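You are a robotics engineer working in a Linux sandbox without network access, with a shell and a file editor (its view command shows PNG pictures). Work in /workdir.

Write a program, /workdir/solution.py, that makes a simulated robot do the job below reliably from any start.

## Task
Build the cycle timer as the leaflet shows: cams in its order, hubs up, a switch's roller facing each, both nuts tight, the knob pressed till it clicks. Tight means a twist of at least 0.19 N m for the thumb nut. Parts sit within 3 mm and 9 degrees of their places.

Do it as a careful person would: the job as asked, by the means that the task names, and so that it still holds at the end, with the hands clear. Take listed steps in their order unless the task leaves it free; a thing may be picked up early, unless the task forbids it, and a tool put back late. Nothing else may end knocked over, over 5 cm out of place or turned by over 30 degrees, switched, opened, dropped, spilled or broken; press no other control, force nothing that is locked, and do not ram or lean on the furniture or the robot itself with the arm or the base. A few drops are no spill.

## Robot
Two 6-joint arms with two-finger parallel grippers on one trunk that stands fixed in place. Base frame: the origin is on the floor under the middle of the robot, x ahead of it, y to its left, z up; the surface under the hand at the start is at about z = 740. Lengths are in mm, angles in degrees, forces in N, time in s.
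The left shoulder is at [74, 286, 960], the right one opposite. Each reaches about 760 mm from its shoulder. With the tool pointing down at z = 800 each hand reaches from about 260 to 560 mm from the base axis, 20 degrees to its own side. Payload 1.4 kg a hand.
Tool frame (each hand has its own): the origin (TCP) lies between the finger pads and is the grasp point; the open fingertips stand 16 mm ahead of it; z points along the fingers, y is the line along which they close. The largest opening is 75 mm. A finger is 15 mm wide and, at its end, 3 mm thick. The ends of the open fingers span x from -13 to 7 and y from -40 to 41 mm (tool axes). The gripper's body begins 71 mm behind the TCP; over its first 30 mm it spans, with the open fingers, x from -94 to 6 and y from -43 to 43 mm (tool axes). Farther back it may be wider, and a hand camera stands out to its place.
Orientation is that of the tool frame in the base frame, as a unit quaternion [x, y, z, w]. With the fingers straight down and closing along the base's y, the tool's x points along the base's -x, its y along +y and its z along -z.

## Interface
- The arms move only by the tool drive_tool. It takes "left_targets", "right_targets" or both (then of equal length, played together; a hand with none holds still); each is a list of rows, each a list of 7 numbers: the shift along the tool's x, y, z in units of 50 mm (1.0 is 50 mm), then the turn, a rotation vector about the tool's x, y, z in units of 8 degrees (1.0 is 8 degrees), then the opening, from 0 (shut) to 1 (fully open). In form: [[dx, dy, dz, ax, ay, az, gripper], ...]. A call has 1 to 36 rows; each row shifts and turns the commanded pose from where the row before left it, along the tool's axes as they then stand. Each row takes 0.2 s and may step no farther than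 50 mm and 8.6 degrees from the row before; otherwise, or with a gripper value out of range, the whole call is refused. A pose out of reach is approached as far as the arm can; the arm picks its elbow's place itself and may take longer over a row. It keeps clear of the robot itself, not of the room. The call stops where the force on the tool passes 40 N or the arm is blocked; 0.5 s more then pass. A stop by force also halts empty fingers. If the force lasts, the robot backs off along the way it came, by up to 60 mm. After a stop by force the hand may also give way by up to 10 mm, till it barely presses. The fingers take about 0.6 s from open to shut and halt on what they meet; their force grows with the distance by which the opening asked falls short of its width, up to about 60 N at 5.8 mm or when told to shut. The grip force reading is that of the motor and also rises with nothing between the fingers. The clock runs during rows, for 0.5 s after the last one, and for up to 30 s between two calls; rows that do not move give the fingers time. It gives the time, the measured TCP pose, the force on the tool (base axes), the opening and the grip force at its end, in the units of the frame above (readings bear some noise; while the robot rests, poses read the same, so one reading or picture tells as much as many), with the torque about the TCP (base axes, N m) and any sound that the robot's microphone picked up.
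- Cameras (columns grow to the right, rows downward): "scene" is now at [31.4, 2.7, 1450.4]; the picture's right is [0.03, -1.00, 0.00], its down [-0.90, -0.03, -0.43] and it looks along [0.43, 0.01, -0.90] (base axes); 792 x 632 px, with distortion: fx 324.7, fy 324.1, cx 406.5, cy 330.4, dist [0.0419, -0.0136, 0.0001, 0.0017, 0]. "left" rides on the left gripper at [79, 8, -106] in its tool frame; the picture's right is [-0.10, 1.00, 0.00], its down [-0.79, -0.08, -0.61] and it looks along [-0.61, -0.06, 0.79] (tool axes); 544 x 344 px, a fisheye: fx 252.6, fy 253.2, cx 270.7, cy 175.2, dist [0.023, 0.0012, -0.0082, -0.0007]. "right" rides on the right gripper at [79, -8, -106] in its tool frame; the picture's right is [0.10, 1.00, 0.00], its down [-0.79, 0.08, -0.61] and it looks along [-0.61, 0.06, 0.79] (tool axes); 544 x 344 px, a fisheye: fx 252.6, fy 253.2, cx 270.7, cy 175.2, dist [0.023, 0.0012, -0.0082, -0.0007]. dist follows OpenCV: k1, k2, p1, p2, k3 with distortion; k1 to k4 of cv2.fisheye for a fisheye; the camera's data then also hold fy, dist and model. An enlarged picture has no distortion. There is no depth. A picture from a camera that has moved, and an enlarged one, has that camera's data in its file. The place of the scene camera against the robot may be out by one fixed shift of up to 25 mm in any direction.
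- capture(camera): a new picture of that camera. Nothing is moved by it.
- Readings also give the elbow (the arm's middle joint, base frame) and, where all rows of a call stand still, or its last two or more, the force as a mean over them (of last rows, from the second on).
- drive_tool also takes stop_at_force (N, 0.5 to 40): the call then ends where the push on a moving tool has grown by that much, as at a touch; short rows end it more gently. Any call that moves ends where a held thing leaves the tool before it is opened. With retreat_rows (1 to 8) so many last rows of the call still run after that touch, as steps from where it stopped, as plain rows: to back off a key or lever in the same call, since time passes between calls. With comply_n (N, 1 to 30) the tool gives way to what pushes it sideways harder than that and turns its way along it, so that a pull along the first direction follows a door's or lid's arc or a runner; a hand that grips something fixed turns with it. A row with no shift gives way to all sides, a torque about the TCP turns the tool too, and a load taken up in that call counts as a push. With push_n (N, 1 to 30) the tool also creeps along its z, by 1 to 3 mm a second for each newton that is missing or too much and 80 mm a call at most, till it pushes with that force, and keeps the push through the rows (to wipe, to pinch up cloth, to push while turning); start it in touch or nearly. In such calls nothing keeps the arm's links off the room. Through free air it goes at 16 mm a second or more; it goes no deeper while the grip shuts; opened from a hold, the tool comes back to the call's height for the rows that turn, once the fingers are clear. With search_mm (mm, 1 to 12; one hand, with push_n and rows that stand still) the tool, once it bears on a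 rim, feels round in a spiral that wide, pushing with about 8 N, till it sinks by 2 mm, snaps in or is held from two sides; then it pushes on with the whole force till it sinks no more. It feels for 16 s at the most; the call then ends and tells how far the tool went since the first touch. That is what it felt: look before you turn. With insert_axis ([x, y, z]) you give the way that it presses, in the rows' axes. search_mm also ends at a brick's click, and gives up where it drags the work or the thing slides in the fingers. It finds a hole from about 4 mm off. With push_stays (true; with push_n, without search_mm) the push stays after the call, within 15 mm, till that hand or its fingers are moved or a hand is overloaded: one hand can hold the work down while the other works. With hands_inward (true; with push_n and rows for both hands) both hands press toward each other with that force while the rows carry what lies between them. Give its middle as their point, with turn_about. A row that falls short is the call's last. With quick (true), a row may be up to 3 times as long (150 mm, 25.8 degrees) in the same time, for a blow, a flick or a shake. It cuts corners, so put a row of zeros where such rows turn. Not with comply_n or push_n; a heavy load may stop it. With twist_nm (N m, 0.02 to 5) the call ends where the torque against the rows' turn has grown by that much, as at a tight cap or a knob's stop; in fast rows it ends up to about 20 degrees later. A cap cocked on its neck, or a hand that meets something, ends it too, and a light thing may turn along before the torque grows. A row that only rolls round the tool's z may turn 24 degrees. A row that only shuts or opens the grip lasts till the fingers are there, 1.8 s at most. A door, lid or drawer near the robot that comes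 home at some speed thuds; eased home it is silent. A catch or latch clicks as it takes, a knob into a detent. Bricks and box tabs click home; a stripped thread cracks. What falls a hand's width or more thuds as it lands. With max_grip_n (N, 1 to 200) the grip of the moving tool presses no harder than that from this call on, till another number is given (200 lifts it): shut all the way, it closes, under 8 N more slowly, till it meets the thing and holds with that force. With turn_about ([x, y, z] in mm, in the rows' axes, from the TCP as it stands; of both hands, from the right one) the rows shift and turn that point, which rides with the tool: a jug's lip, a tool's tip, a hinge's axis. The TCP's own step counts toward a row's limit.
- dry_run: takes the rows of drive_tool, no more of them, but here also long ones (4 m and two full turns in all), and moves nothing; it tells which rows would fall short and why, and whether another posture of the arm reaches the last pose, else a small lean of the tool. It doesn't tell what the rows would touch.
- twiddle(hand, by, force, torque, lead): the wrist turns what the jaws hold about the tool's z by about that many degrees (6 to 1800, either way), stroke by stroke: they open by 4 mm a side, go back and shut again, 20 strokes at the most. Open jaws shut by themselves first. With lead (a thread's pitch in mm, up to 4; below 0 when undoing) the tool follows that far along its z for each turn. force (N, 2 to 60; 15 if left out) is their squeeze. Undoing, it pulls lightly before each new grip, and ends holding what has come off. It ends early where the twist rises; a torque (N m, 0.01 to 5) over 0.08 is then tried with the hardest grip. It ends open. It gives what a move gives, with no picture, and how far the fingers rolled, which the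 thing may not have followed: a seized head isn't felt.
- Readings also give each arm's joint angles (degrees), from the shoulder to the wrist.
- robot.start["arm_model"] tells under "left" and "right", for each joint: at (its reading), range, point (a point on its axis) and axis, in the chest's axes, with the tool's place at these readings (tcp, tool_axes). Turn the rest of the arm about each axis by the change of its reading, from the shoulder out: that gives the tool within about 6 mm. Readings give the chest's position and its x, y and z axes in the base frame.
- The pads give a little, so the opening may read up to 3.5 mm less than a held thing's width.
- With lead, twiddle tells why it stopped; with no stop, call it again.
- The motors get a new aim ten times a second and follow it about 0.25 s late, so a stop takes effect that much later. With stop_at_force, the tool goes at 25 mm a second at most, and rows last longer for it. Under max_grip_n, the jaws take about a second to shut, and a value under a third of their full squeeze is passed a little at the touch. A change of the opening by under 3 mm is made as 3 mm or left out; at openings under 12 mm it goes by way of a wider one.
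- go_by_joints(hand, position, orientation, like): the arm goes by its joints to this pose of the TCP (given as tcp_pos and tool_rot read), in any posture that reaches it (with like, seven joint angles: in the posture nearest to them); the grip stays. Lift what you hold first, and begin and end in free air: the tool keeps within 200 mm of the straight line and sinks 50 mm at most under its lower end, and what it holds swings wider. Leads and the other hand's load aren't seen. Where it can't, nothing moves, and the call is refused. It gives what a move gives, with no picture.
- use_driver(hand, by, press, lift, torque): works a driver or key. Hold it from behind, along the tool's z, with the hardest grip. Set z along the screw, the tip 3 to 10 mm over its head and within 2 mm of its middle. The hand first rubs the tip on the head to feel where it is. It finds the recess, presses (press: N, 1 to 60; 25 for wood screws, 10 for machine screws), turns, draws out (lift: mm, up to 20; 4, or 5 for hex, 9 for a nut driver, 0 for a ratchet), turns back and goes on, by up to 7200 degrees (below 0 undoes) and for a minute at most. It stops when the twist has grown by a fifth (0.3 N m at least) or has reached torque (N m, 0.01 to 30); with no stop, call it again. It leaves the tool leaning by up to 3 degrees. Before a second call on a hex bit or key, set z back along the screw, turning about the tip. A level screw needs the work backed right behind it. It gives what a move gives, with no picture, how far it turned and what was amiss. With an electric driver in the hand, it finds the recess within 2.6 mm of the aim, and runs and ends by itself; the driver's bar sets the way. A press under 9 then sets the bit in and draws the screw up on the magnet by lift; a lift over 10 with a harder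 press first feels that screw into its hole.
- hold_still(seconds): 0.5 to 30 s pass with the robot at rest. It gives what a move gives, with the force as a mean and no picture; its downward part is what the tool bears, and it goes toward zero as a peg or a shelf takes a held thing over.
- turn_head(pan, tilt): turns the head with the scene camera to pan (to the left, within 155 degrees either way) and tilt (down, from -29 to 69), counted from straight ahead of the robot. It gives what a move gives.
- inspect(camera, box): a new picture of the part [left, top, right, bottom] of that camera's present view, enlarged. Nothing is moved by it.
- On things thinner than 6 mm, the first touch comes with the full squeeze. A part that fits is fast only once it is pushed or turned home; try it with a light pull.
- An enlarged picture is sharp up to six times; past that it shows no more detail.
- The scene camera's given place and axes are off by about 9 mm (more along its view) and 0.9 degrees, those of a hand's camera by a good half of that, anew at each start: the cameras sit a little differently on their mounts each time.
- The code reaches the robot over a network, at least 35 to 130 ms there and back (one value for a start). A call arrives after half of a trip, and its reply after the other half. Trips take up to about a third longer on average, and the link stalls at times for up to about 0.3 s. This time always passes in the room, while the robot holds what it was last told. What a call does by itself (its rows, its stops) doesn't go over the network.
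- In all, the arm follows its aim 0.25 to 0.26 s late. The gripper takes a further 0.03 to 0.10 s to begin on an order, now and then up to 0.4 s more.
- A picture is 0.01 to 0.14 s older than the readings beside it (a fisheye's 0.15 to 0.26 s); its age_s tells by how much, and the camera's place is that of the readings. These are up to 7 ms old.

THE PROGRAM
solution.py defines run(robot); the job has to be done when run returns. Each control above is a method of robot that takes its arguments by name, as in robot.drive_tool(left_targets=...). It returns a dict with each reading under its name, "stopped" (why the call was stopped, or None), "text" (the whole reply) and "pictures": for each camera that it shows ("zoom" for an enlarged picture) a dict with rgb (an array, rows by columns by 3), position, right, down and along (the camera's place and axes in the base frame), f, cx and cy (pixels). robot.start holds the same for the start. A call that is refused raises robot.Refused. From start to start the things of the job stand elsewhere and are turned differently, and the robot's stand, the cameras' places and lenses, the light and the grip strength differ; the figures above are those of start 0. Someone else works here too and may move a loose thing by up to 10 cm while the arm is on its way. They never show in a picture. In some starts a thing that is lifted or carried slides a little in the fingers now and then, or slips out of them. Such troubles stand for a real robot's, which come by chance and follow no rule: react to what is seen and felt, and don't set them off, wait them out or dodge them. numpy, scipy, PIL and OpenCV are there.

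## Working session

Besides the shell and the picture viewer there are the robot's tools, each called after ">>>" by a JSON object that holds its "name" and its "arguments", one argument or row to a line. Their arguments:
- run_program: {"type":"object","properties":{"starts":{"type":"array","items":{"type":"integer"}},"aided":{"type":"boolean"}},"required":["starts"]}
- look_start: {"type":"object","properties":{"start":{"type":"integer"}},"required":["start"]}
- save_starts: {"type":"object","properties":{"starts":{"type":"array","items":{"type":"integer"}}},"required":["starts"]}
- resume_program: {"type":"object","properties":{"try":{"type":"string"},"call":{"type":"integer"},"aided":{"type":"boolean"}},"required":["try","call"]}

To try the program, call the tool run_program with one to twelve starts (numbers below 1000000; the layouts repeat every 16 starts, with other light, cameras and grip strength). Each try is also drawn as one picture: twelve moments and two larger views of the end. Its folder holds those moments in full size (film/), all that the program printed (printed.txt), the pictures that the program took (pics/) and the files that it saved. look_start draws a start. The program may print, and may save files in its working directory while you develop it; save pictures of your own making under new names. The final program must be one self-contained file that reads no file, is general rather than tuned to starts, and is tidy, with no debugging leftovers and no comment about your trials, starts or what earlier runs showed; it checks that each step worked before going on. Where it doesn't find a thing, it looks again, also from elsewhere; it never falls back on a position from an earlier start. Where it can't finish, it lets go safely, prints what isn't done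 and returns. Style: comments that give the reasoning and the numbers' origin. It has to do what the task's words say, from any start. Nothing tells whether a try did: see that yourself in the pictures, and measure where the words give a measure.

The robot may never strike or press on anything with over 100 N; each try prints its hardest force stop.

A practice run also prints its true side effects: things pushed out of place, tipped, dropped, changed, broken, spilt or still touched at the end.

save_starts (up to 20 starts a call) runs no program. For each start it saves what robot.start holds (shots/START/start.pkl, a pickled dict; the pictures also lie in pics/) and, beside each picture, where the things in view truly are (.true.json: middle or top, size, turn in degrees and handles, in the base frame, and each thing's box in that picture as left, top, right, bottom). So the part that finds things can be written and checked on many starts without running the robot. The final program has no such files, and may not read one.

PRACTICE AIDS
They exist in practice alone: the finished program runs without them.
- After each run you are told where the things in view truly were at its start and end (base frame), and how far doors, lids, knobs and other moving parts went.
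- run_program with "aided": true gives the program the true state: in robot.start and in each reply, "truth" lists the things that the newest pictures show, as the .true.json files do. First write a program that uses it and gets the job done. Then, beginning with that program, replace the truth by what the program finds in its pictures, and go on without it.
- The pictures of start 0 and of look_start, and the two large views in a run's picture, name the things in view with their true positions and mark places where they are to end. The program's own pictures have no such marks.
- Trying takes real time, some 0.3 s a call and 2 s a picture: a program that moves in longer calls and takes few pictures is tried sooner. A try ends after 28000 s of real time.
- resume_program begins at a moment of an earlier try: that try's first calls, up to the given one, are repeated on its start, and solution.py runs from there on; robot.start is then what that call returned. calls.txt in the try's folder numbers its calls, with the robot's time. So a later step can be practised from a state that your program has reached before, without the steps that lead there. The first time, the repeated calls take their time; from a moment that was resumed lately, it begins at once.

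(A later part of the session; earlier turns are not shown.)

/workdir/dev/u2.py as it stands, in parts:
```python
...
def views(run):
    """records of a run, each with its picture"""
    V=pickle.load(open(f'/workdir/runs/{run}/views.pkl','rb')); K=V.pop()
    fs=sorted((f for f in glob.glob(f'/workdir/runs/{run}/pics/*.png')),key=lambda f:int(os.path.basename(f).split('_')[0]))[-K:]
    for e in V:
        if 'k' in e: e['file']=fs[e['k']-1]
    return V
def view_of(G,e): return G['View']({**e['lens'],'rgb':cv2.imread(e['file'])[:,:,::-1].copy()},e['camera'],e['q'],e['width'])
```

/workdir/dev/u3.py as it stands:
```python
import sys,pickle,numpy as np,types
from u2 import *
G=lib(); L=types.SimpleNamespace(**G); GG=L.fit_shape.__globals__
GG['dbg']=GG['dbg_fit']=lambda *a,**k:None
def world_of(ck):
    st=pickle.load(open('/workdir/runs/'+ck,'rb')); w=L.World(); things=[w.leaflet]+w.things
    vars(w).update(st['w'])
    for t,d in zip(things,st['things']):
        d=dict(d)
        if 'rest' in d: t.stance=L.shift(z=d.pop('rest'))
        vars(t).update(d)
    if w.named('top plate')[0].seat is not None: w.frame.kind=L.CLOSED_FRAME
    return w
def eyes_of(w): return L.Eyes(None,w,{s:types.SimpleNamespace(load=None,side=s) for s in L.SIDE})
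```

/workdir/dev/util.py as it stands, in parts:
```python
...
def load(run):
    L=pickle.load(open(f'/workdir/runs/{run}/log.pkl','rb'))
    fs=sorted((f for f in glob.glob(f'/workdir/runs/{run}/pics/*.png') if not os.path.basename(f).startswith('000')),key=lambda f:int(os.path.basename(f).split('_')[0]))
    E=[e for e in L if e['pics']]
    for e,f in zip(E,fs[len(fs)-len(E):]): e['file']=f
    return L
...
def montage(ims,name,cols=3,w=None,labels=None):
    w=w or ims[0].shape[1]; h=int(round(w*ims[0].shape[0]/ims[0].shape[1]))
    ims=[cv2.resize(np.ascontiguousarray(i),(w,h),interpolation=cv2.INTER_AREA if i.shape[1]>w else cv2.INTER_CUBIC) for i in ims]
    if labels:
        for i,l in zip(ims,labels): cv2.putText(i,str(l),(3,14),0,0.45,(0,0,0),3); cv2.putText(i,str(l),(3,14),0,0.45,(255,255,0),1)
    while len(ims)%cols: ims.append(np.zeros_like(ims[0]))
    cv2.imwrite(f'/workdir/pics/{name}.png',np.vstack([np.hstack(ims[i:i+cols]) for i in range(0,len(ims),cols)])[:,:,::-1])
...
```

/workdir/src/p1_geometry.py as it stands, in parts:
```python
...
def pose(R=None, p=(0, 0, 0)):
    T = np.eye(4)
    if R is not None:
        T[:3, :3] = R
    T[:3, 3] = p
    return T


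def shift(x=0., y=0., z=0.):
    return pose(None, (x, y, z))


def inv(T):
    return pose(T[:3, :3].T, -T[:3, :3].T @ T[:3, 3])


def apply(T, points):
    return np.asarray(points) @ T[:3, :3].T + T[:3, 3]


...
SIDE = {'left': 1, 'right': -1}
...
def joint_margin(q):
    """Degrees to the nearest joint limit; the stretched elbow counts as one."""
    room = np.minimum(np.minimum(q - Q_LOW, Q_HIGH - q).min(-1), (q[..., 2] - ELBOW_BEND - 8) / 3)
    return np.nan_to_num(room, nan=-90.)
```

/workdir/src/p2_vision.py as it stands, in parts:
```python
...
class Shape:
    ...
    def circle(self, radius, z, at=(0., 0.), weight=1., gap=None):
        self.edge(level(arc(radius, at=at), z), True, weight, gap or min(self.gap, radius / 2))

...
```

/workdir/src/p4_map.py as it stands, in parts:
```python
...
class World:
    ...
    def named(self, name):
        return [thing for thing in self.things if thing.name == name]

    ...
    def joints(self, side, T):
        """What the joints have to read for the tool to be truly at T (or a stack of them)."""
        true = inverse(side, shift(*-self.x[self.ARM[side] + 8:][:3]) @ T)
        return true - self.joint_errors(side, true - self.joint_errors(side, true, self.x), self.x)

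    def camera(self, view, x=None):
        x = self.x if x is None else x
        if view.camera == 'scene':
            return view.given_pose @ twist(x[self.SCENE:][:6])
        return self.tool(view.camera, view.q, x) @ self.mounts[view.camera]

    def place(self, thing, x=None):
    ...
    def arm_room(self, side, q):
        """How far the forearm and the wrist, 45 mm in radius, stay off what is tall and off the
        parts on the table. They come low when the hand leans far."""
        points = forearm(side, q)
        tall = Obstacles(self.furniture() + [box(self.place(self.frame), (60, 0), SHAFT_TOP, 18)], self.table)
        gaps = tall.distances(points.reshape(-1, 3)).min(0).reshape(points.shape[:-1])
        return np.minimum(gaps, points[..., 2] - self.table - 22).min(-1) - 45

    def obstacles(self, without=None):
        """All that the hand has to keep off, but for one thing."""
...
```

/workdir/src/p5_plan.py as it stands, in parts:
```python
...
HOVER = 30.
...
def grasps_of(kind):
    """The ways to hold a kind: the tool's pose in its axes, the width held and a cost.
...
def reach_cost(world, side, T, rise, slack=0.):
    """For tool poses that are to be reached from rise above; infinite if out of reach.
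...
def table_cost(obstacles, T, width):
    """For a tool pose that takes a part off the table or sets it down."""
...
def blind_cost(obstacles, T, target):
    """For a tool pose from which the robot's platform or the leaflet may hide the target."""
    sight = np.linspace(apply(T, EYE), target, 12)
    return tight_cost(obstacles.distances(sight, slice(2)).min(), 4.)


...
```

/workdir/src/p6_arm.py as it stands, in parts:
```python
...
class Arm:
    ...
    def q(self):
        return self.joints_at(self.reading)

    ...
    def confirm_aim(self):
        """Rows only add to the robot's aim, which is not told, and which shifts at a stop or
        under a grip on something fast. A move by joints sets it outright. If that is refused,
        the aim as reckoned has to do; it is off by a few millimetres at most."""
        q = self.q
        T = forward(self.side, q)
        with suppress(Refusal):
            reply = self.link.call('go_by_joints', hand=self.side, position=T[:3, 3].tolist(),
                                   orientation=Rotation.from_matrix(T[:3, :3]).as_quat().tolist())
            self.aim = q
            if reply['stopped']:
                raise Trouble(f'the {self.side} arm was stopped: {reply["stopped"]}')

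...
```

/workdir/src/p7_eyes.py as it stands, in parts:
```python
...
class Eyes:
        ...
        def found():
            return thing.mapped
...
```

>>> {"name": "run_program", "arguments": {
  "starts": [64,65,66,67,68,69,71,75,76,77,78,79]
}}

```text
start 64: the program ran to its end; ended at 1720 s after 1063 calls; force stops 0; side effects: none; picture: runs/029_start64/film.png
truly, at the start (base frame, mm): timer frame middle [448.0, 14.0, 799.0], turned 131.0 degrees; ratchet wheel middle [318.0, 16.0, 744.0], turned -158.0 degrees; switch spacer middle [571.0, -214.0, 744.0], turned 139.0 degrees; blue cam middle [278.0, 90.0, 745.0], turned -17.0 degrees; micro switch middle [483.0, -384.0, 745.0], turned 2.0 degrees; green cam middle [467.0, 185.0, 745.0], turned 134.0 degrees; micro switch middle [648.0, -400.0, 745.0], turned -89.0 degrees; yellow cam middle [196.0, 8.0, 745.0], turned -48.0 degrees; micro switch middle [483.0, -217.0, 745.0], turned -71.0 degrees; red cam middle [363.0, 112.0, 745.0], turned 26.0 degrees; micro switch middle [451.0, -298.0, 745.0], turned 66.0 degrees; white cam middle [366.0, 253.0, 745.0], turned 134.0 degrees; micro switch middle [614.0, -288.0, 745.0], turned 174.0 degrees; top plate middle [635.0, -162.0, 753.0], turned -63.0 degrees; cycle dial middle [195.0, 238.0, 744.0], turned -60.0 degrees; thumb nut middle [579.0, -22.0, 748.0], turned 22.0 degrees
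truly, at the end (base frame, mm): timer frame middle [448.0, 15.0, 799.0], turned 130.0 degrees; ratchet wheel middle [461.0, -1.0, 774.0], turned 130.0 degrees; switch spacer middle [430.0, 35.0, 774.0], turned -49.0 degrees; blue cam middle [460.0, -1.0, 783.0], turned 130.0 degrees; micro switch middle [432.0, 33.0, 794.0], turned 130.0 degrees; green cam middle [460.0, -1.0, 794.0], turned 130.0 degrees; micro switch middle [432.0, 33.0, 827.0], turned 130.0 degrees; yellow cam middle [460.0, -1.0, 805.0], turned 130.0 degrees; micro switch middle [432.0, 33.0, 783.0], turned 131.0 degrees; red cam middle [460.0, -1.0, 816.0], turned 130.0 degrees; micro switch middle [432.0, 33.0, 805.0], turned 130.0 degrees; white cam middle [462.0, 0.0, 827.0], turned 130.0 degrees; micro switch middle [432.0, 33.0, 816.0], turned 130.0 degrees; top plate middle [447.0, 15.0, 835.0], turned 130.0 degrees; cycle dial middle [461.0, -1.0, 841.0], turned 130.0 degrees; thumb nut middle [491.0, -38.0, 845.0], turned 0.0 degrees
At the thumb nut: the thumb nut did not go on
The cycle timer is built.
steps left 0 sim 1720 real 7573 cpu 139

start 65: the program ran to its end; ended at 1394 s after 872 calls; force stops 0; side effects: none; picture: runs/029_start65/film.png
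truly, at the start (base frame, mm): timer frame middle [456.0, 196.0, 799.0], turned -179.0 degrees; ratchet wheel middle [299.0, 306.0, 744.0], turned -43.0 degrees; switch spacer middle [302.0, 186.0, 744.0], turned -39.0 degrees; blue cam middle [530.0, 443.0, 745.0], turned -15.0 degrees; micro switch middle [465.0, -183.0, 745.0], turned -3.0 degrees; green cam middle [507.0, 31.0, 745.0], turned -60.0 degrees; micro switch middle [315.0, -242.0, 745.0], turned -28.0 degrees; yellow cam middle [429.0, 405.0, 745.0], turned -96.0 degrees; micro switch middle [322.0, -143.0, 745.0], turned 10.0 degrees; red cam middle [384.0, 308.0, 745.0], turned 65.0 degrees; micro switch middle [381.0, -77.0, 745.0], turned 134.0 degrees; white cam middle [539.0, 322.0, 745.0], turned 51.0 degrees; micro switch middle [401.0, 25.0, 745.0], turned -44.0 degrees; top plate middle [588.0, -55.0, 753.0], turned -82.0 degrees; cycle dial middle [363.0, 473.0, 744.0], turned -91.0 degrees; thumb nut middle [606.0, 77.0, 748.0], turned -70.0 degrees
truly, at the end (base frame, mm): timer frame middle [454.0, 197.0, 799.0], turned -177.0 degrees; ratchet wheel middle [473.0, 198.0, 774.0], turned -177.0 degrees; switch spacer middle [427.0, 195.0, 774.0], turned -178.0 degrees; blue cam middle [474.0, 198.0, 783.0], turned -177.0 degrees; micro switch middle [429.0, 196.0, 816.0], turned -177.0 degrees; green cam middle [473.0, 197.0, 794.0], turned -177.0 degrees; micro switch middle [429.0, 195.0, 827.0], turned -178.0 degrees; yellow cam middle [473.0, 198.0, 805.0], turned -177.0 degrees; micro switch middle [429.0, 196.0, 794.0], turned -177.0 degrees; red cam middle [473.0, 198.0, 816.0], turned -177.0 degrees; micro switch middle [429.0, 196.0, 783.0], turned -177.0 degrees; white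 cam middle [473.0, 200.0, 827.0], turned -177.0 degrees; micro switch middle [429.0, 196.0, 805.0], turned -177.0 degrees; top plate middle [454.0, 197.0, 835.0], turned -177.0 degrees; cycle dial middle [474.0, 198.0, 841.0], turned -177.0 degrees; thumb nut middle [522.0, 200.0, 845.0], turned -158.0 degrees
The cycle timer is built.
steps left 0 sim 1394 real 5759 cpu 108

start 66: the program ran to its end; ended at 1806 s after 1119 calls; force stops 1, the hardest at 40 N; side effects: none; picture: runs/029_start66/film.png
truly, at the start (base frame, mm): timer frame middle [514.0, 145.0, 799.0], turned 96.0 degrees; ratchet wheel middle [332.0, 66.0, 744.0], turned 143.0 degrees; switch spacer middle [387.0, 215.0, 744.0], turned -54.0 degrees; blue cam middle [641.0, 323.0, 745.0], turned -126.0 degrees; micro switch middle [465.0, -19.0, 745.0], turned 66.0 degrees; green cam middle [619.0, 75.0, 745.0], turned 31.0 degrees; micro switch middle [285.0, -12.0, 745.0], turned -116.0 degrees; yellow cam middle [611.0, 447.0, 745.0], turned -142.0 degrees; micro switch middle [362.0, -151.0, 745.0], turned -82.0 degrees; red cam middle [685.0, 154.0, 745.0], turned -71.0 degrees; micro switch middle [390.0, -282.0, 745.0], turned -17.0 degrees; white cam middle [585.0, 281.0, 745.0], turned -118.0 degrees; micro switch middle [492.0, -232.0, 745.0], turned 100.0 degrees; top plate middle [561.0, -101.0, 753.0], turned -117.0 degrees; cycle dial middle [763.0, 210.0, 744.0], turned 24.0 degrees; thumb nut middle [408.0, 25.0, 748.0], turned 77.0 degrees
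truly, at the end (base frame, mm): timer frame middle [511.0, 143.0, 799.0], turned 94.0 degrees; ratchet wheel middle [513.0, 123.0, 774.0], turned 94.0 degrees; switch spacer middle [509.0, 170.0, 774.0], turned 93.0 degrees; blue cam middle [513.0, 123.0, 783.0], turned 94.0 degrees; micro switch middle [510.0, 167.0, 794.0], turned 94.0 degrees; green cam middle [513.0, 124.0, 794.0], turned 94.0 degrees; micro switch middle [509.0, 168.0, 783.0], turned 93.0 degrees; yellow cam middle [513.0, 123.0, 805.0], turned 94.0 degrees; micro switch middle [509.0, 168.0, 827.0], turned 94.0 degrees; red cam middle [513.0, 123.0, 816.0], turned 93.0 degrees; micro switch middle [510.0, 168.0, 805.0], turned 94.0 degrees; white cam middle [515.0, 123.0, 827.0], turned 94.0 degrees; micro switch middle [510.0, 168.0, 816.0], turned 94.0 degrees; top plate middle [512.0, 143.0, 835.0], turned 94.0 degrees; cycle dial middle [513.0, 123.0, 841.0], turned 94.0 degrees; thumb nut middle [516.0, 75.0, 845.0], turned 166.0 degrees
At the thumb nut: the thumb nut did not go on
At the thumb nut: the left arm was stopped: stopped in row 4 (left hand): the held thing left the tool; the commanded pose is now the measured one
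The cycle timer is built.
steps left 0 sim 1806 real 7469 cpu 145

start 67: the program ran to its end; ended at 1378 s after 856 calls; force stops 0; side effects: none; picture: runs/029_start67/film.png
truly, at the start (base frame, mm): timer frame middle [429.0, 178.0, 799.0], turned -68.0 degrees; ratchet wheel middle [277.0, 286.0, 744.0], turned -37.0 degrees; switch spacer middle [278.0, 184.0, 744.0], turned -61.0 degrees; blue cam middle [551.0, 257.0, 745.0], turned -129.0 degrees; micro switch middle [563.0, -141.0, 745.0], turned 6.0 degrees; green cam middle [549.0, 399.0, 745.0], turned 6.0 degrees; micro switch middle [503.0, -60.0, 745.0], turned -82.0 degrees; yellow cam middle [317.0, 370.0, 745.0], turned -89.0 degrees; micro switch middle [537.0, 177.0, 745.0], turned 54.0 degrees; red cam middle [404.0, 323.0, 745.0], turned 35.0 degrees; micro switch middle [312.0, -141.0, 745.0], turned 178.0 degrees; white cam middle [523.0, 478.0, 745.0], turned 77.0 degrees; micro switch middle [432.0, -118.0, 745.0], turned -43.0 degrees; top plate middle [587.0, 32.0, 753.0], turned -108.0 degrees; cycle dial middle [345.0, 559.0, 744.0], turned -99.0 degrees; thumb nut middle [330.0, -46.0, 748.0], turned -175.0 degrees
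truly, at the end (base frame, mm): timer frame middle [429.0, 178.0, 799.0], turned -68.0 degrees; ratchet wheel middle [421.0, 197.0, 774.0], turned -68.0 degrees; switch spacer middle [439.0, 154.0, 774.0], turned -67.0 degrees; blue cam middle [421.0, 197.0, 783.0], turned -68.0 degrees; micro switch middle [438.0, 156.0, 827.0], turned -69.0 degrees; green cam middle [421.0, 197.0, 794.0], turned -68.0 degrees; micro switch middle [438.0, 156.0, 816.0], turned -68.0 degrees; yellow cam middle [421.0, 197.0, 805.0], turned -68.0 degrees; micro switch middle [437.0, 156.0, 794.0], turned -68.0 degrees; red cam middle [421.0, 197.0, 816.0], turned -68.0 degrees; micro switch middle [438.0, 156.0, 783.0], turned -68.0 degrees; white cam middle [420.0, 197.0, 827.0], turned -68.0 degrees; micro switch middle [438.0, 156.0, 805.0], turned -68.0 degrees; top plate middle [429.0, 178.0, 835.0], turned -68.0 degrees; cycle dial middle [422.0, 197.0, 841.0], turned -68.0 degrees; thumb nut middle [454.0, 115.0, 845.0], turned 68.0 degrees
The cycle timer is built.
steps left 0 sim 1378 real 5823 cpu 105

start 68: the program ran to its end; ended at 1503 s after 880 calls; force stops 0; side effects: none; picture: runs/029_start68/film.png
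truly, at the start (base frame, mm): timer frame middle [540.0, 174.0, 799.0], turned -93.0 degrees; ratchet wheel middle [439.0, 210.0, 744.0], turned 21.0 degrees; switch spacer middle [335.0, 11.0, 744.0], turned -47.0 degrees; blue cam middle [562.0, 310.0, 745.0], turned -77.0 degrees; micro switch middle [408.0, -73.0, 745.0], turned -114.0 degrees; green cam middle [649.0, 306.0, 745.0], turned -20.0 degrees; micro switch middle [378.0, 90.0, 745.0], turned 27.0 degrees; yellow cam middle [658.0, 377.0, 745.0], turned -83.0 degrees; micro switch middle [538.0, -214.0, 745.0], turned -46.0 degrees; red cam middle [478.0, 349.0, 745.0], turned -40.0 degrees; micro switch middle [337.0, -70.0, 745.0], turned 35.0 degrees; white cam middle [642.0, 135.0, 745.0], turned 96.0 degrees; micro switch middle [478.0, -116.0, 745.0], turned 133.0 degrees; top plate middle [629.0, -40.0, 753.0], turned -89.0 degrees; cycle dial middle [370.0, 515.0, 744.0], turned -106.0 degrees; thumb nut middle [445.0, 117.0, 748.0], turned -180.0 degrees
truly, at the end (base frame, mm): timer frame middle [540.0, 174.0, 799.0], turned -93.0 degrees; ratchet wheel middle [542.0, 194.0, 774.0], turned -94.0 degrees; switch spacer middle [539.0, 147.0, 774.0], turned -94.0 degrees; blue cam middle [542.0, 194.0, 783.0], turned -94.0 degrees; micro switch middle [539.0, 150.0, 805.0], turned -95.0 degrees; green cam middle [542.0, 194.0, 794.0], turned -94.0 degrees; micro switch middle [539.0, 150.0, 783.0], turned -94.0 degrees; yellow cam middle [542.0, 194.0, 805.0], turned -93.0 degrees; micro switch middle [539.0, 150.0, 827.0], turned -94.0 degrees; red cam middle [542.0, 194.0, 816.0], turned -94.0 degrees; micro switch middle [539.0, 150.0, 794.0], turned -94.0 degrees; white cam middle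 [540.0, 194.0, 827.0], turned -94.0 degrees; micro switch middle [539.0, 150.0, 816.0], turned -93.0 degrees; top plate middle [540.0, 175.0, 835.0], turned -94.0 degrees; cycle dial middle [542.0, 194.0, 841.0], turned -93.0 degrees; thumb nut middle [545.0, 242.0, 845.0], turned -5.0 degrees
The cycle timer is built.
steps left 0 sim 1503 real 5825 cpu 115

start 69: the program ran to its end; ended at 1510 s after 987 calls; force stops 0; side effects: none; picture: runs/029_start69/film.png
truly, at the start (base frame, mm): timer frame middle [467.0, 150.0, 799.0], turned -93.0 degrees; ratchet wheel middle [317.0, 209.0, 744.0], turned -92.0 degrees; switch spacer middle [395.0, -40.0, 744.0], turned -167.0 degrees; blue cam middle [332.0, 297.0, 745.0], turned -86.0 degrees; micro switch middle [366.0, 47.0, 745.0], turned 149.0 degrees; green cam middle [597.0, 302.0, 745.0], turned -93.0 degrees; micro switch middle [501.0, -235.0, 745.0], turned 121.0 degrees; yellow cam middle [434.0, 444.0, 745.0], turned -51.0 degrees; micro switch middle [389.0, -191.0, 745.0], turned -173.0 degrees; red cam middle [613.0, 112.0, 745.0], turned -62.0 degrees; micro switch middle [260.0, -127.0, 745.0], turned -72.0 degrees; white cam middle [652.0, 385.0, 745.0], turned -83.0 degrees; micro switch middle [310.0, -55.0, 745.0], turned -70.0 degrees; top plate middle [524.0, -59.0, 753.0], turned -107.0 degrees; cycle dial middle [449.0, 529.0, 744.0], turned -85.0 degrees; thumb nut middle [608.0, 203.0, 748.0], turned 152.0 degrees
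truly, at the end (base frame, mm): timer frame middle [467.0, 150.0, 799.0], turned -93.0 degrees; ratchet wheel middle [468.0, 170.0, 774.0], turned -93.0 degrees; switch spacer middle [465.0, 123.0, 774.0], turned 87.0 degrees; blue cam middle [468.0, 170.0, 783.0], turned -93.0 degrees; micro switch middle [465.0, 126.0, 794.0], turned -93.0 degrees; green cam middle [468.0, 170.0, 794.0], turned -93.0 degrees; micro switch middle [466.0, 126.0, 816.0], turned -93.0 degrees; yellow cam middle [468.0, 170.0, 805.0], turned -93.0 degrees; micro switch middle [466.0, 126.0, 827.0], turned -93.0 degrees; red cam middle [468.0, 170.0, 816.0], turned -93.0 degrees; micro switch middle [466.0, 125.0, 805.0], turned -93.0 degrees; white cam middle [466.0, 170.0, 827.0], turned -93.0 degrees; micro switch middle [465.0, 126.0, 783.0], turned -93.0 degrees; top plate middle [467.0, 150.0, 835.0], turned -93.0 degrees; cycle dial middle [468.0, 170.0, 841.0], turned -93.0 degrees; thumb nut middle [470.0, 218.0, 845.0], turned 88.0 degrees
The cycle timer is built.
steps left 0 sim 1510 real 6321 cpu 124

start 71: the program ran to its end; ended at 1331 s after 818 calls; force stops 0; side effects: none; picture: runs/029_start71/film.png
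truly, at the start (base frame, mm): timer frame middle [416.0, 198.0, 799.0], turned -83.0 degrees; ratchet wheel middle [297.0, 318.0, 744.0], turned -87.0 degrees; switch spacer middle [544.0, -171.0, 744.0], turned 9.0 degrees; blue cam middle [413.0, 450.0, 745.0], turned -83.0 degrees; micro switch middle [628.0, -102.0, 745.0], turned 149.0 degrees; green cam middle [520.0, 170.0, 745.0], turned 67.0 degrees; micro switch middle [225.0, -164.0, 745.0], turned 96.0 degrees; yellow cam middle [567.0, 386.0, 745.0], turned -98.0 degrees; micro switch middle [363.0, -215.0, 745.0], turned -91.0 degrees; red cam middle [516.0, 267.0, 745.0], turned -58.0 degrees; micro switch middle [265.0, 89.0, 745.0], turned -67.0 degrees; white cam middle [437.0, 38.0, 745.0], turned -55.0 degrees; micro switch middle [428.0, -67.0, 745.0], turned 101.0 degrees; top plate middle [498.0, -74.0, 753.0], turned -89.0 degrees; cycle dial middle [498.0, 413.0, 744.0], turned -102.0 degrees; thumb nut middle [356.0, 66.0, 748.0], turned -32.0 degrees
truly, at the end (base frame, mm): timer frame middle [416.0, 198.0, 799.0], turned -83.0 degrees; ratchet wheel middle [414.0, 218.0, 774.0], turned -83.0 degrees; switch spacer middle [419.0, 171.0, 774.0], turned -84.0 degrees; blue cam middle [414.0, 218.0, 783.0], turned -83.0 degrees; micro switch middle [419.0, 174.0, 827.0], turned -83.0 degrees; green cam middle [414.0, 218.0, 794.0], turned -83.0 degrees; micro switch middle [419.0, 174.0, 816.0], turned -83.0 degrees; yellow cam middle [414.0, 218.0, 805.0], turned -83.0 degrees; micro switch middle [419.0, 174.0, 794.0], turned -84.0 degrees; red cam middle [414.0, 218.0, 816.0], turned -83.0 degrees; micro switch middle [419.0, 173.0, 783.0], turned -84.0 degrees; white cam middle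 [412.0, 217.0, 827.0], turned -85.0 degrees; micro switch middle [419.0, 174.0, 805.0], turned -83.0 degrees; top plate middle [416.0, 198.0, 835.0], turned -83.0 degrees; cycle dial middle [414.0, 218.0, 841.0], turned -84.0 degrees; thumb nut middle [424.0, 130.0, 845.0], turned 42.0 degrees
The cycle timer is built.
steps left 0 sim 1331 real 5166 cpu 106

start 75: the program ran to its end; ended at 2075 s after 1445 calls; force stops 0; side effects: none; picture: runs/029_start75/film.png
truly, at the start (base frame, mm): timer frame middle [376.0, 258.0, 799.0], turned -48.0 degrees; ratchet wheel middle [195.0, 192.0, 744.0], turned -50.0 degrees; switch spacer middle [544.0, 79.0, 744.0], turned -134.0 degrees; blue cam middle [306.0, 403.0, 745.0], turned -173.0 degrees; micro switch middle [405.0, 401.0, 745.0], turned 177.0 degrees; green cam middle [222.0, 385.0, 745.0], turned -102.0 degrees; micro switch middle [374.0, 68.0, 745.0], turned -78.0 degrees; yellow cam middle [280.0, 204.0, 745.0], turned -1.0 degrees; micro switch middle [239.0, 122.0, 745.0], turned 57.0 degrees; red cam middle [495.0, 342.0, 745.0], turned 158.0 degrees; micro switch middle [571.0, -99.0, 745.0], turned 33.0 degrees; white cam middle [210.0, 581.0, 745.0], turned -115.0 degrees; micro switch middle [637.0, 8.0, 745.0], turned 94.0 degrees; top plate middle [613.0, 196.0, 753.0], turned -52.0 degrees; cycle dial middle [169.0, 451.0, 744.0], turned -63.0 degrees; thumb nut middle [336.0, 148.0, 748.0], turned -87.0 degrees
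truly, at the end (base frame, mm): timer frame middle [376.0, 257.0, 799.0], turned -48.0 degrees; ratchet wheel middle [362.0, 272.0, 774.0], turned -48.0 degrees; switch spacer middle [393.0, 237.0, 774.0], turned -48.0 degrees; blue cam middle [362.0, 272.0, 783.0], turned -48.0 degrees; micro switch middle [392.0, 240.0, 805.0], turned -48.0 degrees; green cam middle [362.0, 272.0, 794.0], turned -48.0 degrees; micro switch middle [392.0, 239.0, 783.0], turned -48.0 degrees; yellow cam middle [362.0, 272.0, 805.0], turned -46.0 degrees; micro switch middle [391.0, 240.0, 794.0], turned -48.0 degrees; red cam middle [362.0, 272.0, 816.0], turned -49.0 degrees; micro switch middle [391.0, 239.0, 816.0], turned -49.0 degrees; white cam middle [361.0, 271.0, 827.0], turned -48.0 degrees; micro switch middle [391.0, 240.0, 827.0], turned -48.0 degrees; top plate middle [376.0, 257.0, 835.0], turned -48.0 degrees; cycle dial middle [362.0, 272.0, 841.0], turned -48.0 degrees; thumb nut middle [330.0, 308.0, 845.0], turned -119.0 degrees
At the top plate: the left arm was stopped: stopped in row 6 (left hand): the held thing left the tool; the commanded pose is now the measured one
At the top plate: the top plate is not on its seat
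At the knob: the knob was not found
At the knob: the knob was not found
At the knob: the knob was not found
At the knob: the knob was not found
At the knob: the knob was not found
At the knob: the knob was not found
The cycle timer is built.
steps left 0 sim 2075 real 7184 cpu 167

start 76: the program ran to its end; ended at 1580 s after 966 calls; force stops 0; side effects: none; picture: runs/029_start76/film.png
truly, at the start (base frame, mm): timer frame middle [497.0, 97.0, 799.0], turned -85.0 degrees; ratchet wheel middle [352.0, 121.0, 744.0], turned -46.0 degrees; switch spacer middle [580.0, -14.0, 744.0], turned -117.0 degrees; blue cam middle [612.0, 354.0, 745.0], turned 12.0 degrees; micro switch middle [454.0, -291.0, 745.0], turned 151.0 degrees; green cam middle [603.0, 229.0, 745.0], turned -162.0 degrees; micro switch middle [402.0, -178.0, 745.0], turned -35.0 degrees; yellow cam middle [324.0, 270.0, 745.0], turned -95.0 degrees; micro switch middle [365.0, -278.0, 745.0], turned -24.0 degrees; red cam middle [605.0, 107.0, 745.0], turned 89.0 degrees; micro switch middle [359.0, -37.0, 745.0], turned -11.0 degrees; white cam middle [517.0, 356.0, 745.0], turned -117.0 degrees; micro switch middle [432.0, -34.0, 745.0], turned 108.0 degrees; top plate middle [524.0, -163.0, 753.0], turned -87.0 degrees; cycle dial middle [361.0, 452.0, 744.0], turned -111.0 degrees; thumb nut middle [323.0, 22.0, 748.0], turned -76.0 degrees
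truly, at the end (base frame, mm): timer frame middle [497.0, 97.0, 799.0], turned -85.0 degrees; ratchet wheel middle [496.0, 117.0, 774.0], turned -85.0 degrees; switch spacer middle [500.0, 70.0, 774.0], turned 94.0 degrees; blue cam middle [496.0, 117.0, 783.0], turned -85.0 degrees; micro switch middle [500.0, 73.0, 805.0], turned -85.0 degrees; green cam middle [496.0, 117.0, 794.0], turned -85.0 degrees; micro switch middle [500.0, 73.0, 816.0], turned -86.0 degrees; yellow cam middle [496.0, 117.0, 805.0], turned -85.0 degrees; micro switch middle [500.0, 73.0, 827.0], turned -85.0 degrees; red cam middle [496.0, 117.0, 816.0], turned -85.0 degrees; micro switch middle [500.0, 73.0, 783.0], turned -86.0 degrees; white cam middle [494.0, 117.0, 827.0], turned -85.0 degrees; micro switch middle [500.0, 72.0, 794.0], turned -85.0 degrees; top plate middle [498.0, 98.0, 835.0], turned -85.0 degrees; cycle dial middle [496.0, 117.0, 841.0], turned -85.0 degrees; thumb nut middle [503.0, 29.0, 845.0], turned -13.0 degrees
At the top plate: the top plate stuck on its way down
The cycle timer is built.
steps left 0 sim 1580 real 6256 cpu 117

start 77: the program ran to its end; ended at 1877 s after 1334 calls; force stops 0; side effects: none; picture: runs/029_start77/film.png
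truly, at the start (base frame, mm): timer frame middle [415.0, 206.0, 799.0], turned -177.0 degrees; ratchet wheel middle [223.0, 223.0, 744.0], turned -35.0 degrees; switch spacer middle [206.0, -117.0, 744.0], turned -147.0 degrees; blue cam middle [367.0, 397.0, 745.0], turned -34.0 degrees; micro switch middle [370.0, -155.0, 745.0], turned -148.0 degrees; green cam middle [450.0, 62.0, 745.0], turned -27.0 degrees; micro switch middle [248.0, 4.0, 745.0], turned -1.0 degrees; yellow cam middle [251.0, 309.0, 745.0], turned -75.0 degrees; micro switch middle [344.0, 93.0, 745.0], turned -82.0 degrees; red cam middle [398.0, 302.0, 745.0], turned 165.0 degrees; micro switch middle [329.0, -40.0, 745.0], turned -161.0 degrees; white cam middle [273.0, 125.0, 745.0], turned -125.0 degrees; micro switch middle [338.0, -227.0, 745.0], turned -106.0 degrees; top plate middle [463.0, -63.0, 753.0], turned -95.0 degrees; cycle dial middle [424.0, 492.0, 744.0], turned -104.0 degrees; thumb nut middle [188.0, 43.0, 748.0], turned -4.0 degrees
truly, at the end (base frame, mm): timer frame middle [415.0, 206.0, 799.0], turned -177.0 degrees; ratchet wheel middle [435.0, 207.0, 774.0], turned -177.0 degrees; switch spacer middle [388.0, 204.0, 774.0], turned -177.0 degrees; blue cam middle [435.0, 207.0, 783.0], turned -177.0 degrees; micro switch middle [391.0, 205.0, 816.0], turned -178.0 degrees; green cam middle [435.0, 207.0, 794.0], turned -178.0 degrees; micro switch middle [391.0, 205.0, 827.0], turned -178.0 degrees; yellow cam middle [435.0, 207.0, 805.0], turned -178.0 degrees; micro switch middle [391.0, 205.0, 794.0], turned -177.0 degrees; red cam middle [435.0, 207.0, 816.0], turned -178.0 degrees; micro switch middle [391.0, 205.0, 783.0], turned -177.0 degrees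; white cam middle [435.0, 209.0, 827.0], turned -177.0 degrees; micro switch middle [391.0, 205.0, 805.0], turned -178.0 degrees; top plate middle [416.0, 206.0, 835.0], turned -177.0 degrees; cycle dial middle [424.0, 492.0, 744.0], turned -104.0 degrees; thumb nut middle [209.0, 47.0, 753.0], turned -84.0 degrees
At the thumb nut: the thumb nut was not found
At the thumb nut: the thumb nut was not found
At the thumb nut: the thumb nut was not found
At the thumb nut: the thumb nut was not found
At the thumb nut: the thumb nut was not found
At the thumb nut: the thumb nut was not found
At the thumb nut: the thumb nut was not found
At the thumb nut: the thumb nut was not found
Stopped, because the thumb nut was not found. Not done: thumb nut, dial, knob.
steps left 3 sim 1877 real 4970 cpu 144

start 78: the program ran to its end; ended at 1544 s after 938 calls; force stops 0; side effects: none; picture: runs/029_start78/film.png
truly, at the start (base frame, mm): timer frame middle [393.0, 104.0, 799.0], turned 21.0 degrees; ratchet wheel middle [270.0, 55.0, 744.0], turned -52.0 degrees; switch spacer middle [369.0, -186.0, 744.0], turned 105.0 degrees; blue cam middle [220.0, 144.0, 745.0], turned -29.0 degrees; micro switch middle [573.0, -223.0, 745.0], turned -179.0 degrees; green cam middle [369.0, 229.0, 745.0], turned -125.0 degrees; micro switch middle [400.0, -324.0, 745.0], turned -68.0 degrees; yellow cam middle [182.0, 202.0, 745.0], turned -59.0 degrees; micro switch middle [643.0, -107.0, 745.0], turned 94.0 degrees; red cam middle [301.0, 197.0, 745.0], turned 22.0 degrees; micro switch middle [324.0, -126.0, 745.0], turned -77.0 degrees; white cam middle [322.0, 316.0, 745.0], turned -67.0 degrees; micro switch middle [341.0, -39.0, 745.0], turned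 119.0 degrees; top plate middle [482.0, -72.0, 753.0], turned -53.0 degrees; cycle dial middle [248.0, 355.0, 744.0], turned -72.0 degrees; thumb nut middle [516.0, -10.0, 748.0], turned -37.0 degrees
truly, at the end (base frame, mm): timer frame middle [393.0, 104.0, 799.0], turned 20.0 degrees; ratchet wheel middle [374.0, 97.0, 774.0], turned 20.0 degrees; switch spacer middle [419.0, 114.0, 774.0], turned 20.0 degrees; blue cam middle [375.0, 97.0, 783.0], turned 20.0 degrees; micro switch middle [416.0, 113.0, 816.0], turned 20.0 degrees; green cam middle [375.0, 97.0, 794.0], turned 20.0 degrees; micro switch middle [416.0, 113.0, 805.0], turned 21.0 degrees; yellow cam middle [375.0, 97.0, 805.0], turned 20.0 degrees; micro switch middle [416.0, 113.0, 827.0], turned 20.0 degrees; red cam middle [375.0, 97.0, 816.0], turned 20.0 degrees; micro switch middle [416.0, 113.0, 783.0], turned 20.0 degrees; white cam middle [375.0, 95.0, 827.0], turned 20.0 degrees; micro switch middle [416.0, 113.0, 794.0], turned 20.0 degrees; top plate middle [394.0, 104.0, 835.0], turned 20.0 degrees; cycle dial middle [375.0, 97.0, 841.0], turned 20.0 degrees; thumb nut middle [330.0, 81.0, 845.0], turned 12.0 degrees
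At the yellow cam: the yellow cam is out of reach
The cycle timer is built.
steps left 0 sim 1544 real 6226 cpu 133

start 79: the program ran to its end; ended at 1315 s after 837 calls; force stops 0; side effects: none; picture: runs/029_start79/film.png
truly, at the start (base frame, mm): timer frame middle [454.0, 166.0, 799.0], turned -99.0 degrees; ratchet wheel middle [278.0, 254.0, 744.0], turned -42.0 degrees; switch spacer middle [344.0, 43.0, 744.0], turned -43.0 degrees; blue cam middle [583.0, 267.0, 745.0], turned 75.0 degrees; micro switch middle [351.0, -160.0, 745.0], turned 57.0 degrees; green cam middle [544.0, 69.0, 745.0], turned -91.0 degrees; micro switch middle [273.0, -19.0, 745.0], turned -94.0 degrees; yellow cam middle [491.0, 334.0, 745.0], turned -100.0 degrees; micro switch middle [353.0, -89.0, 745.0], turned -79.0 degrees; red cam middle [313.0, 129.0, 745.0], turned 171.0 degrees; micro switch middle [237.0, 51.0, 745.0], turned -85.0 degrees; white cam middle [573.0, 434.0, 745.0], turned -103.0 degrees; micro switch middle [562.0, -189.0, 745.0], turned 123.0 degrees; top plate middle [494.0, -70.0, 753.0], turned -96.0 degrees; cycle dial middle [503.0, 440.0, 744.0], turned -103.0 degrees; thumb nut middle [439.0, 358.0, 748.0], turned -127.0 degrees
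truly, at the end (base frame, mm): timer frame middle [454.0, 166.0, 799.0], turned -99.0 degrees; ratchet wheel middle [457.0, 185.0, 774.0], turned -98.0 degrees; switch spacer middle [449.0, 139.0, 774.0], turned -99.0 degrees; blue cam middle [457.0, 185.0, 783.0], turned -98.0 degrees; micro switch middle [450.0, 142.0, 816.0], turned -99.0 degrees; green cam middle [457.0, 186.0, 794.0], turned -98.0 degrees; micro switch middle [450.0, 142.0, 783.0], turned -99.0 degrees; yellow cam middle [457.0, 185.0, 805.0], turned -98.0 degrees; micro switch middle [450.0, 142.0, 805.0], turned -99.0 degrees; red cam middle [457.0, 186.0, 816.0], turned -99.0 degrees; micro switch middle [450.0, 142.0, 794.0], turned -99.0 degrees; white cam middle [455.0, 186.0, 827.0], turned -99.0 degrees; micro switch middle [451.0, 142.0, 827.0], turned -99.0 degrees; top plate middle [454.0, 166.0, 835.0], turned -99.0 degrees; cycle dial middle [457.0, 185.0, 841.0], turned -99.0 degrees; thumb nut middle [443.0, 99.0, 845.0], turned -153.0 degrees
The cycle timer is built.
steps left 0 sim 1315 real 5381 cpu 110
```

```bash
cd /workdir; cp -r src src_029
d=runs/029_start77; awk '/STEP 13/,/TROUBLE/' $d/dbg.txt | grep -vE "turned|wring|settle|route|learn|seat thumb|measure frame" | cut -c1-170 | awk 'NR<4 || /STEP 14/{f=1} f' | awk '/STEP 14/{g=1} g||NR<3' | head -40; grep "spot thumb" $d/dbg.txt | cut -c1-150
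```

```text
 570  811.6 ==== STEP 13 thumb nut  real 2029 cpu 96
 570  811.6 plan thumb nut left cost 3.5 105 (0, 0) [506.51 308.01] None
 715 1096.7 ==== STEP 14 thumb nut  real 3711 cpu 110
 715 1096.7 drag thumb nut left [181.08  45.83] [98.92 -0.83] tilt 28
 718 1101.7 fit measure thumb nut score 0.64 n 199 misfit 0.92 spread [ 2.06  2.08  0.84  0.26  0.26 11.09]
 722 1109.5 stroke 2.58 [-0.05  1.8  -0.23  0.34 -0.65 -0.15] aim 1.42 [0.2, 0.2, 2.4]
 723 1114.1 dragged [277.73  50.42 759.67] [-3.6, 2.3, 1.8]
 736 1124.7 survey: missing ['thumb nut']
 798 1207.0 TROUBLE the thumb nut was not found 
  13    7.0 fit spot thumb nut score 0.74 n 221 0.67 [516.93 305.74 733.8 ] -0.04 lie 0
  38   63.7 fit spot thumb nut score 0.89 n 171 0.74 [186.4   41.68 738.78] -0.33 lie 0
```

```bash
cd /workdir; grep -H -E " drag " runs/029_*/dbg.txt runs/024_*/dbg.txt | sed 's/runs.//; s/.dbg.txt//' | cut -c1-130; cd dev; cat > t62.py <<'E'
from u3 import *
globals().update(G)
for ck,name in (('029_start77/ck14.pkl','thumb nut'),('029_start78/ck07.pkl','yellow cam')):
    w=world_of(ck); th=[t for t in w.named(name) if t.seat is None][0]; o=w.obstacles(without=th); print(ck,w.place(th)[:3,3])
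    gs=grasps_of(th.kind); tools=w.place(th)@np.array([g.T for g in gs])
    for side in SIDE:
        rc=reach_cost(w,side,tools,HOVER); q=w.joints(side,tools); jm=np.minimum(joint_margin(q),joint_margin(w.joints(side,shift(z=30)@tools))+1); out=[]
        for i in np.flatnonzero(jm>-3):
            tc=table_cost(o,tools[i],gs[i].width); bc=blind_cost(o,shift(z=HOVER)@tools[i],tools[i][:3,3])
            if np.isfinite(tc): out.append((round(float(tc+gs[i].cost),1),gs[i].yaw,gs[i].tilt,'jm %.1f room %.0f blind %.0f'%(jm[i],w.arm_room(side,q[i]),bc),q[i].round().tolist()))
        print(side,len(out)); [print('  ',x) for x in sorted(out)[:4]]
E
python3 t62.py
```

```text
029_start64: 363  558.4 drag switch right [ 650.19 -402.94] [-130.19   12.94] tilt 36
029_start66:1041 1688.7 drag dial left [765.92 213.19] [-155.92  131.81] tilt 51
029_start75: 478  669.6 drag switch left [638.7   20.74] [-163.7    69.26] tilt 31
029_start77: 715 1096.7 drag thumb nut left [181.08  45.83] [98.92 -0.83] tilt 28
029_start78: 425  653.7 drag switch right [ 640.2  -107.85] [-120.2  -117.15] tilt 36
024_start48: 401  606.9 drag switch right [ 651.08 -400.94] [-131.08   25.94] tilt 36
024_start50: 871 1444.7 drag dial left [764.17 212.9 ] [-169.17  132.1 ] tilt 53
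024_start62: 406  637.0 drag switch right [ 638.51 -105.42] [-118.51 -119.58] tilt 36
029_start77/ck14.pkl [181.08  45.83 740.43]
left 10
   (5.7, 0, (-20, 0), 'jm 30.8 room 69 blind inf', [-50.0, 40.0, 114.0, 38.0, -17.0, -46.0])
   (7.7, 0, (-28, 0), 'jm 28.7 room 51 blind inf', [-48.0, 45.0, 108.0, 44.0, -22.0, -41.0])
   (9.0, 0, (-20, -5), 'jm 29.2 room 69 blind inf', [-52.0, 42.0, 109.0, 43.0, -14.0, -46.0])
   (9.0, 0, (-20, 5), 'jm 32.2 room 70 blind inf', [-49.0, 37.0, 118.0, 32.0, -20.0, -45.0])
right 10
   (5.7, 0, (-20, 0), 'jm 23.1 room 41 blind inf', [58.0, 51.0, 91.0, 48.0, 15.0, 59.0])
   (7.7, 0, (-28, 0), 'jm 21.0 room 36 blind inf', [55.0, 56.0, 85.0, 55.0, 21.0, 55.0])
   (9.0, 0, (-20, -5), 'jm 25.2 room 56 blind inf', [57.0, 48.0, 97.0, 41.0, 18.0, 59.0])
   (9.0, 0, (-20, 5), 'jm 21.0 room 26 blind inf', [59.0, 54.0, 85.0, 56.0, 13.0, 59.0])
029_start78/ck07.pkl [174.35 205.6  737.49]
left 10
   (7.3, 60, (-20, 0), 'jm 24.0 room 20 blind inf', [-23.0, 28.0, 138.0, 31.0, -9.0, -25.0])
   (7.5, 60, (-28, 0), 'jm 31.2 room 16 blind inf', [-21.0, 36.0, 131.0, 39.0, -11.0, -22.0])
   (11.0, 60, (-28, -5), 'jm 33.2 room -1 blind inf', [-24.0, 37.0, 129.0, 41.0, -8.0, -25.0])
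   (11.0, 60, (-28, 5), 'jm 29.4 room 33 blind inf', [-18.0, 35.0, 133.0, 37.0, -15.0, -20.0])
right 1
   (16.1, 60, (-20, -9), 'jm 6.2 room 66 blind inf', [66.0, 75.0, 40.0, 61.0, 23.0, 66.0])
```

```bash
cd /workdir; d=runs/029_start75; grep -E "knob" $d/dbg.txt | cut -c1-150 | head -24; cd dev; cat > t63.py <<'E'
from u3 import *
import json
globals().update(G)
run='029_start75'; w=world_of(run+'/ck16.pkl'); V=views(run); e=[e for e in V if e['name']=='spot knob']; K=w.camera(view_of(G,e[-1]))@e[-1]['T']; print(K[:3,3],[x['file'][-14:] for x in e])
fs=sorted(glob.glob('/workdir/runs/%s/pics/*.json'%run),key=lambda f:int(os.path.basename(f).split('_')[0])); i1=fs.index(e[-1]['file'][:-3]+'json'); ims=[]; lab=[]
for f in fs[i1-60:i1+1]:
    d=json.load(open(f)); C=pose(np.array([d['right'],d['down'],d['along']]).T,d['position']); c=apply(inv(C),K[:3,3]); u=c[:2]/c[2]*d['f']+(d['cx'],d['cy'])
    if c[2]>0 and (u>0).all() and (u<544).all() and d['position'][2]<1400: im=cv2.imread(f[:-4]+'png')[:,:,::-1].copy(); cv2.circle(im,u.astype(int),45,(255,0,255),1); ims.append(im); lab.append(os.path.basename(f)[:5])
montage(ims[-4:],'a',4,330,lab[-4:]); print(lab)
E
python3 t63.py
```

```text
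  13    8.4 survey: missing ['ratchet wheel', 'dial', 'knob']
 587  813.9 survey: missing ['knob']
 986 1517.4 ==== STEP 16 knob  real 6195 cpu 135
 995 1523.0 survey: missing ['knob']
1049 1595.8 TROUBLE the knob was not found 
1060 1602.9 survey: missing ['knob']
1114 1675.4 TROUBLE the knob was not found 
1125 1682.5 survey: missing ['knob']
1179 1754.8 TROUBLE the knob was not found 
1190 1762.0 survey: missing ['knob']
1244 1834.3 TROUBLE the knob was not found 
1255 1841.5 survey: missing ['knob']
1309 1914.2 TROUBLE the knob was not found 
1320 1921.5 survey: missing ['knob']
1374 1994.0 TROUBLE the knob was not found 
1385 2001.2 survey: missing ['knob']
1406 2025.1 fit spot knob score 0.58 n 281 0.44 [ 74.45 522.17 739.68] -0.07 lie 0
1406 2025.1 learn knob left score 0.58 surprise 0.1 [ 0.   -0.   -1.13  0.09  0.04 -0.  ]
1406 2025.1 plan knob left cost 3.4 0 (0, 0) [ 74.45 521.86] None
1409 2029.5 fit measure knob score 0.69 n 279 misfit 0.99 spread [ 1.99  2.21  0.95  0.26  0.25 17.87]
1409 2029.5 learn knob left score 0.69 surprise 0.3 [-0.36 -0.34 -0.16 -0.01  0.2  -0.23]
1415 2037.9 fit load knob score 0.68 n 164 [-0.15  0.26 -0.44  0.54  0.57  0.47]
1418 2042.2 fit load knob score 0.67 n 166 [-0.69 -0.11 -1.11 -0.26 -1.1   0.02]
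1422 2046.4 fit load knob score 0.66 n 166 [-0.01  0.03  0.02  0.03  0.01  0.09]
[ 74.45 522.17 739.68] ['/1468_zoom.png']
['1338_', '1403_', '1468_']
```

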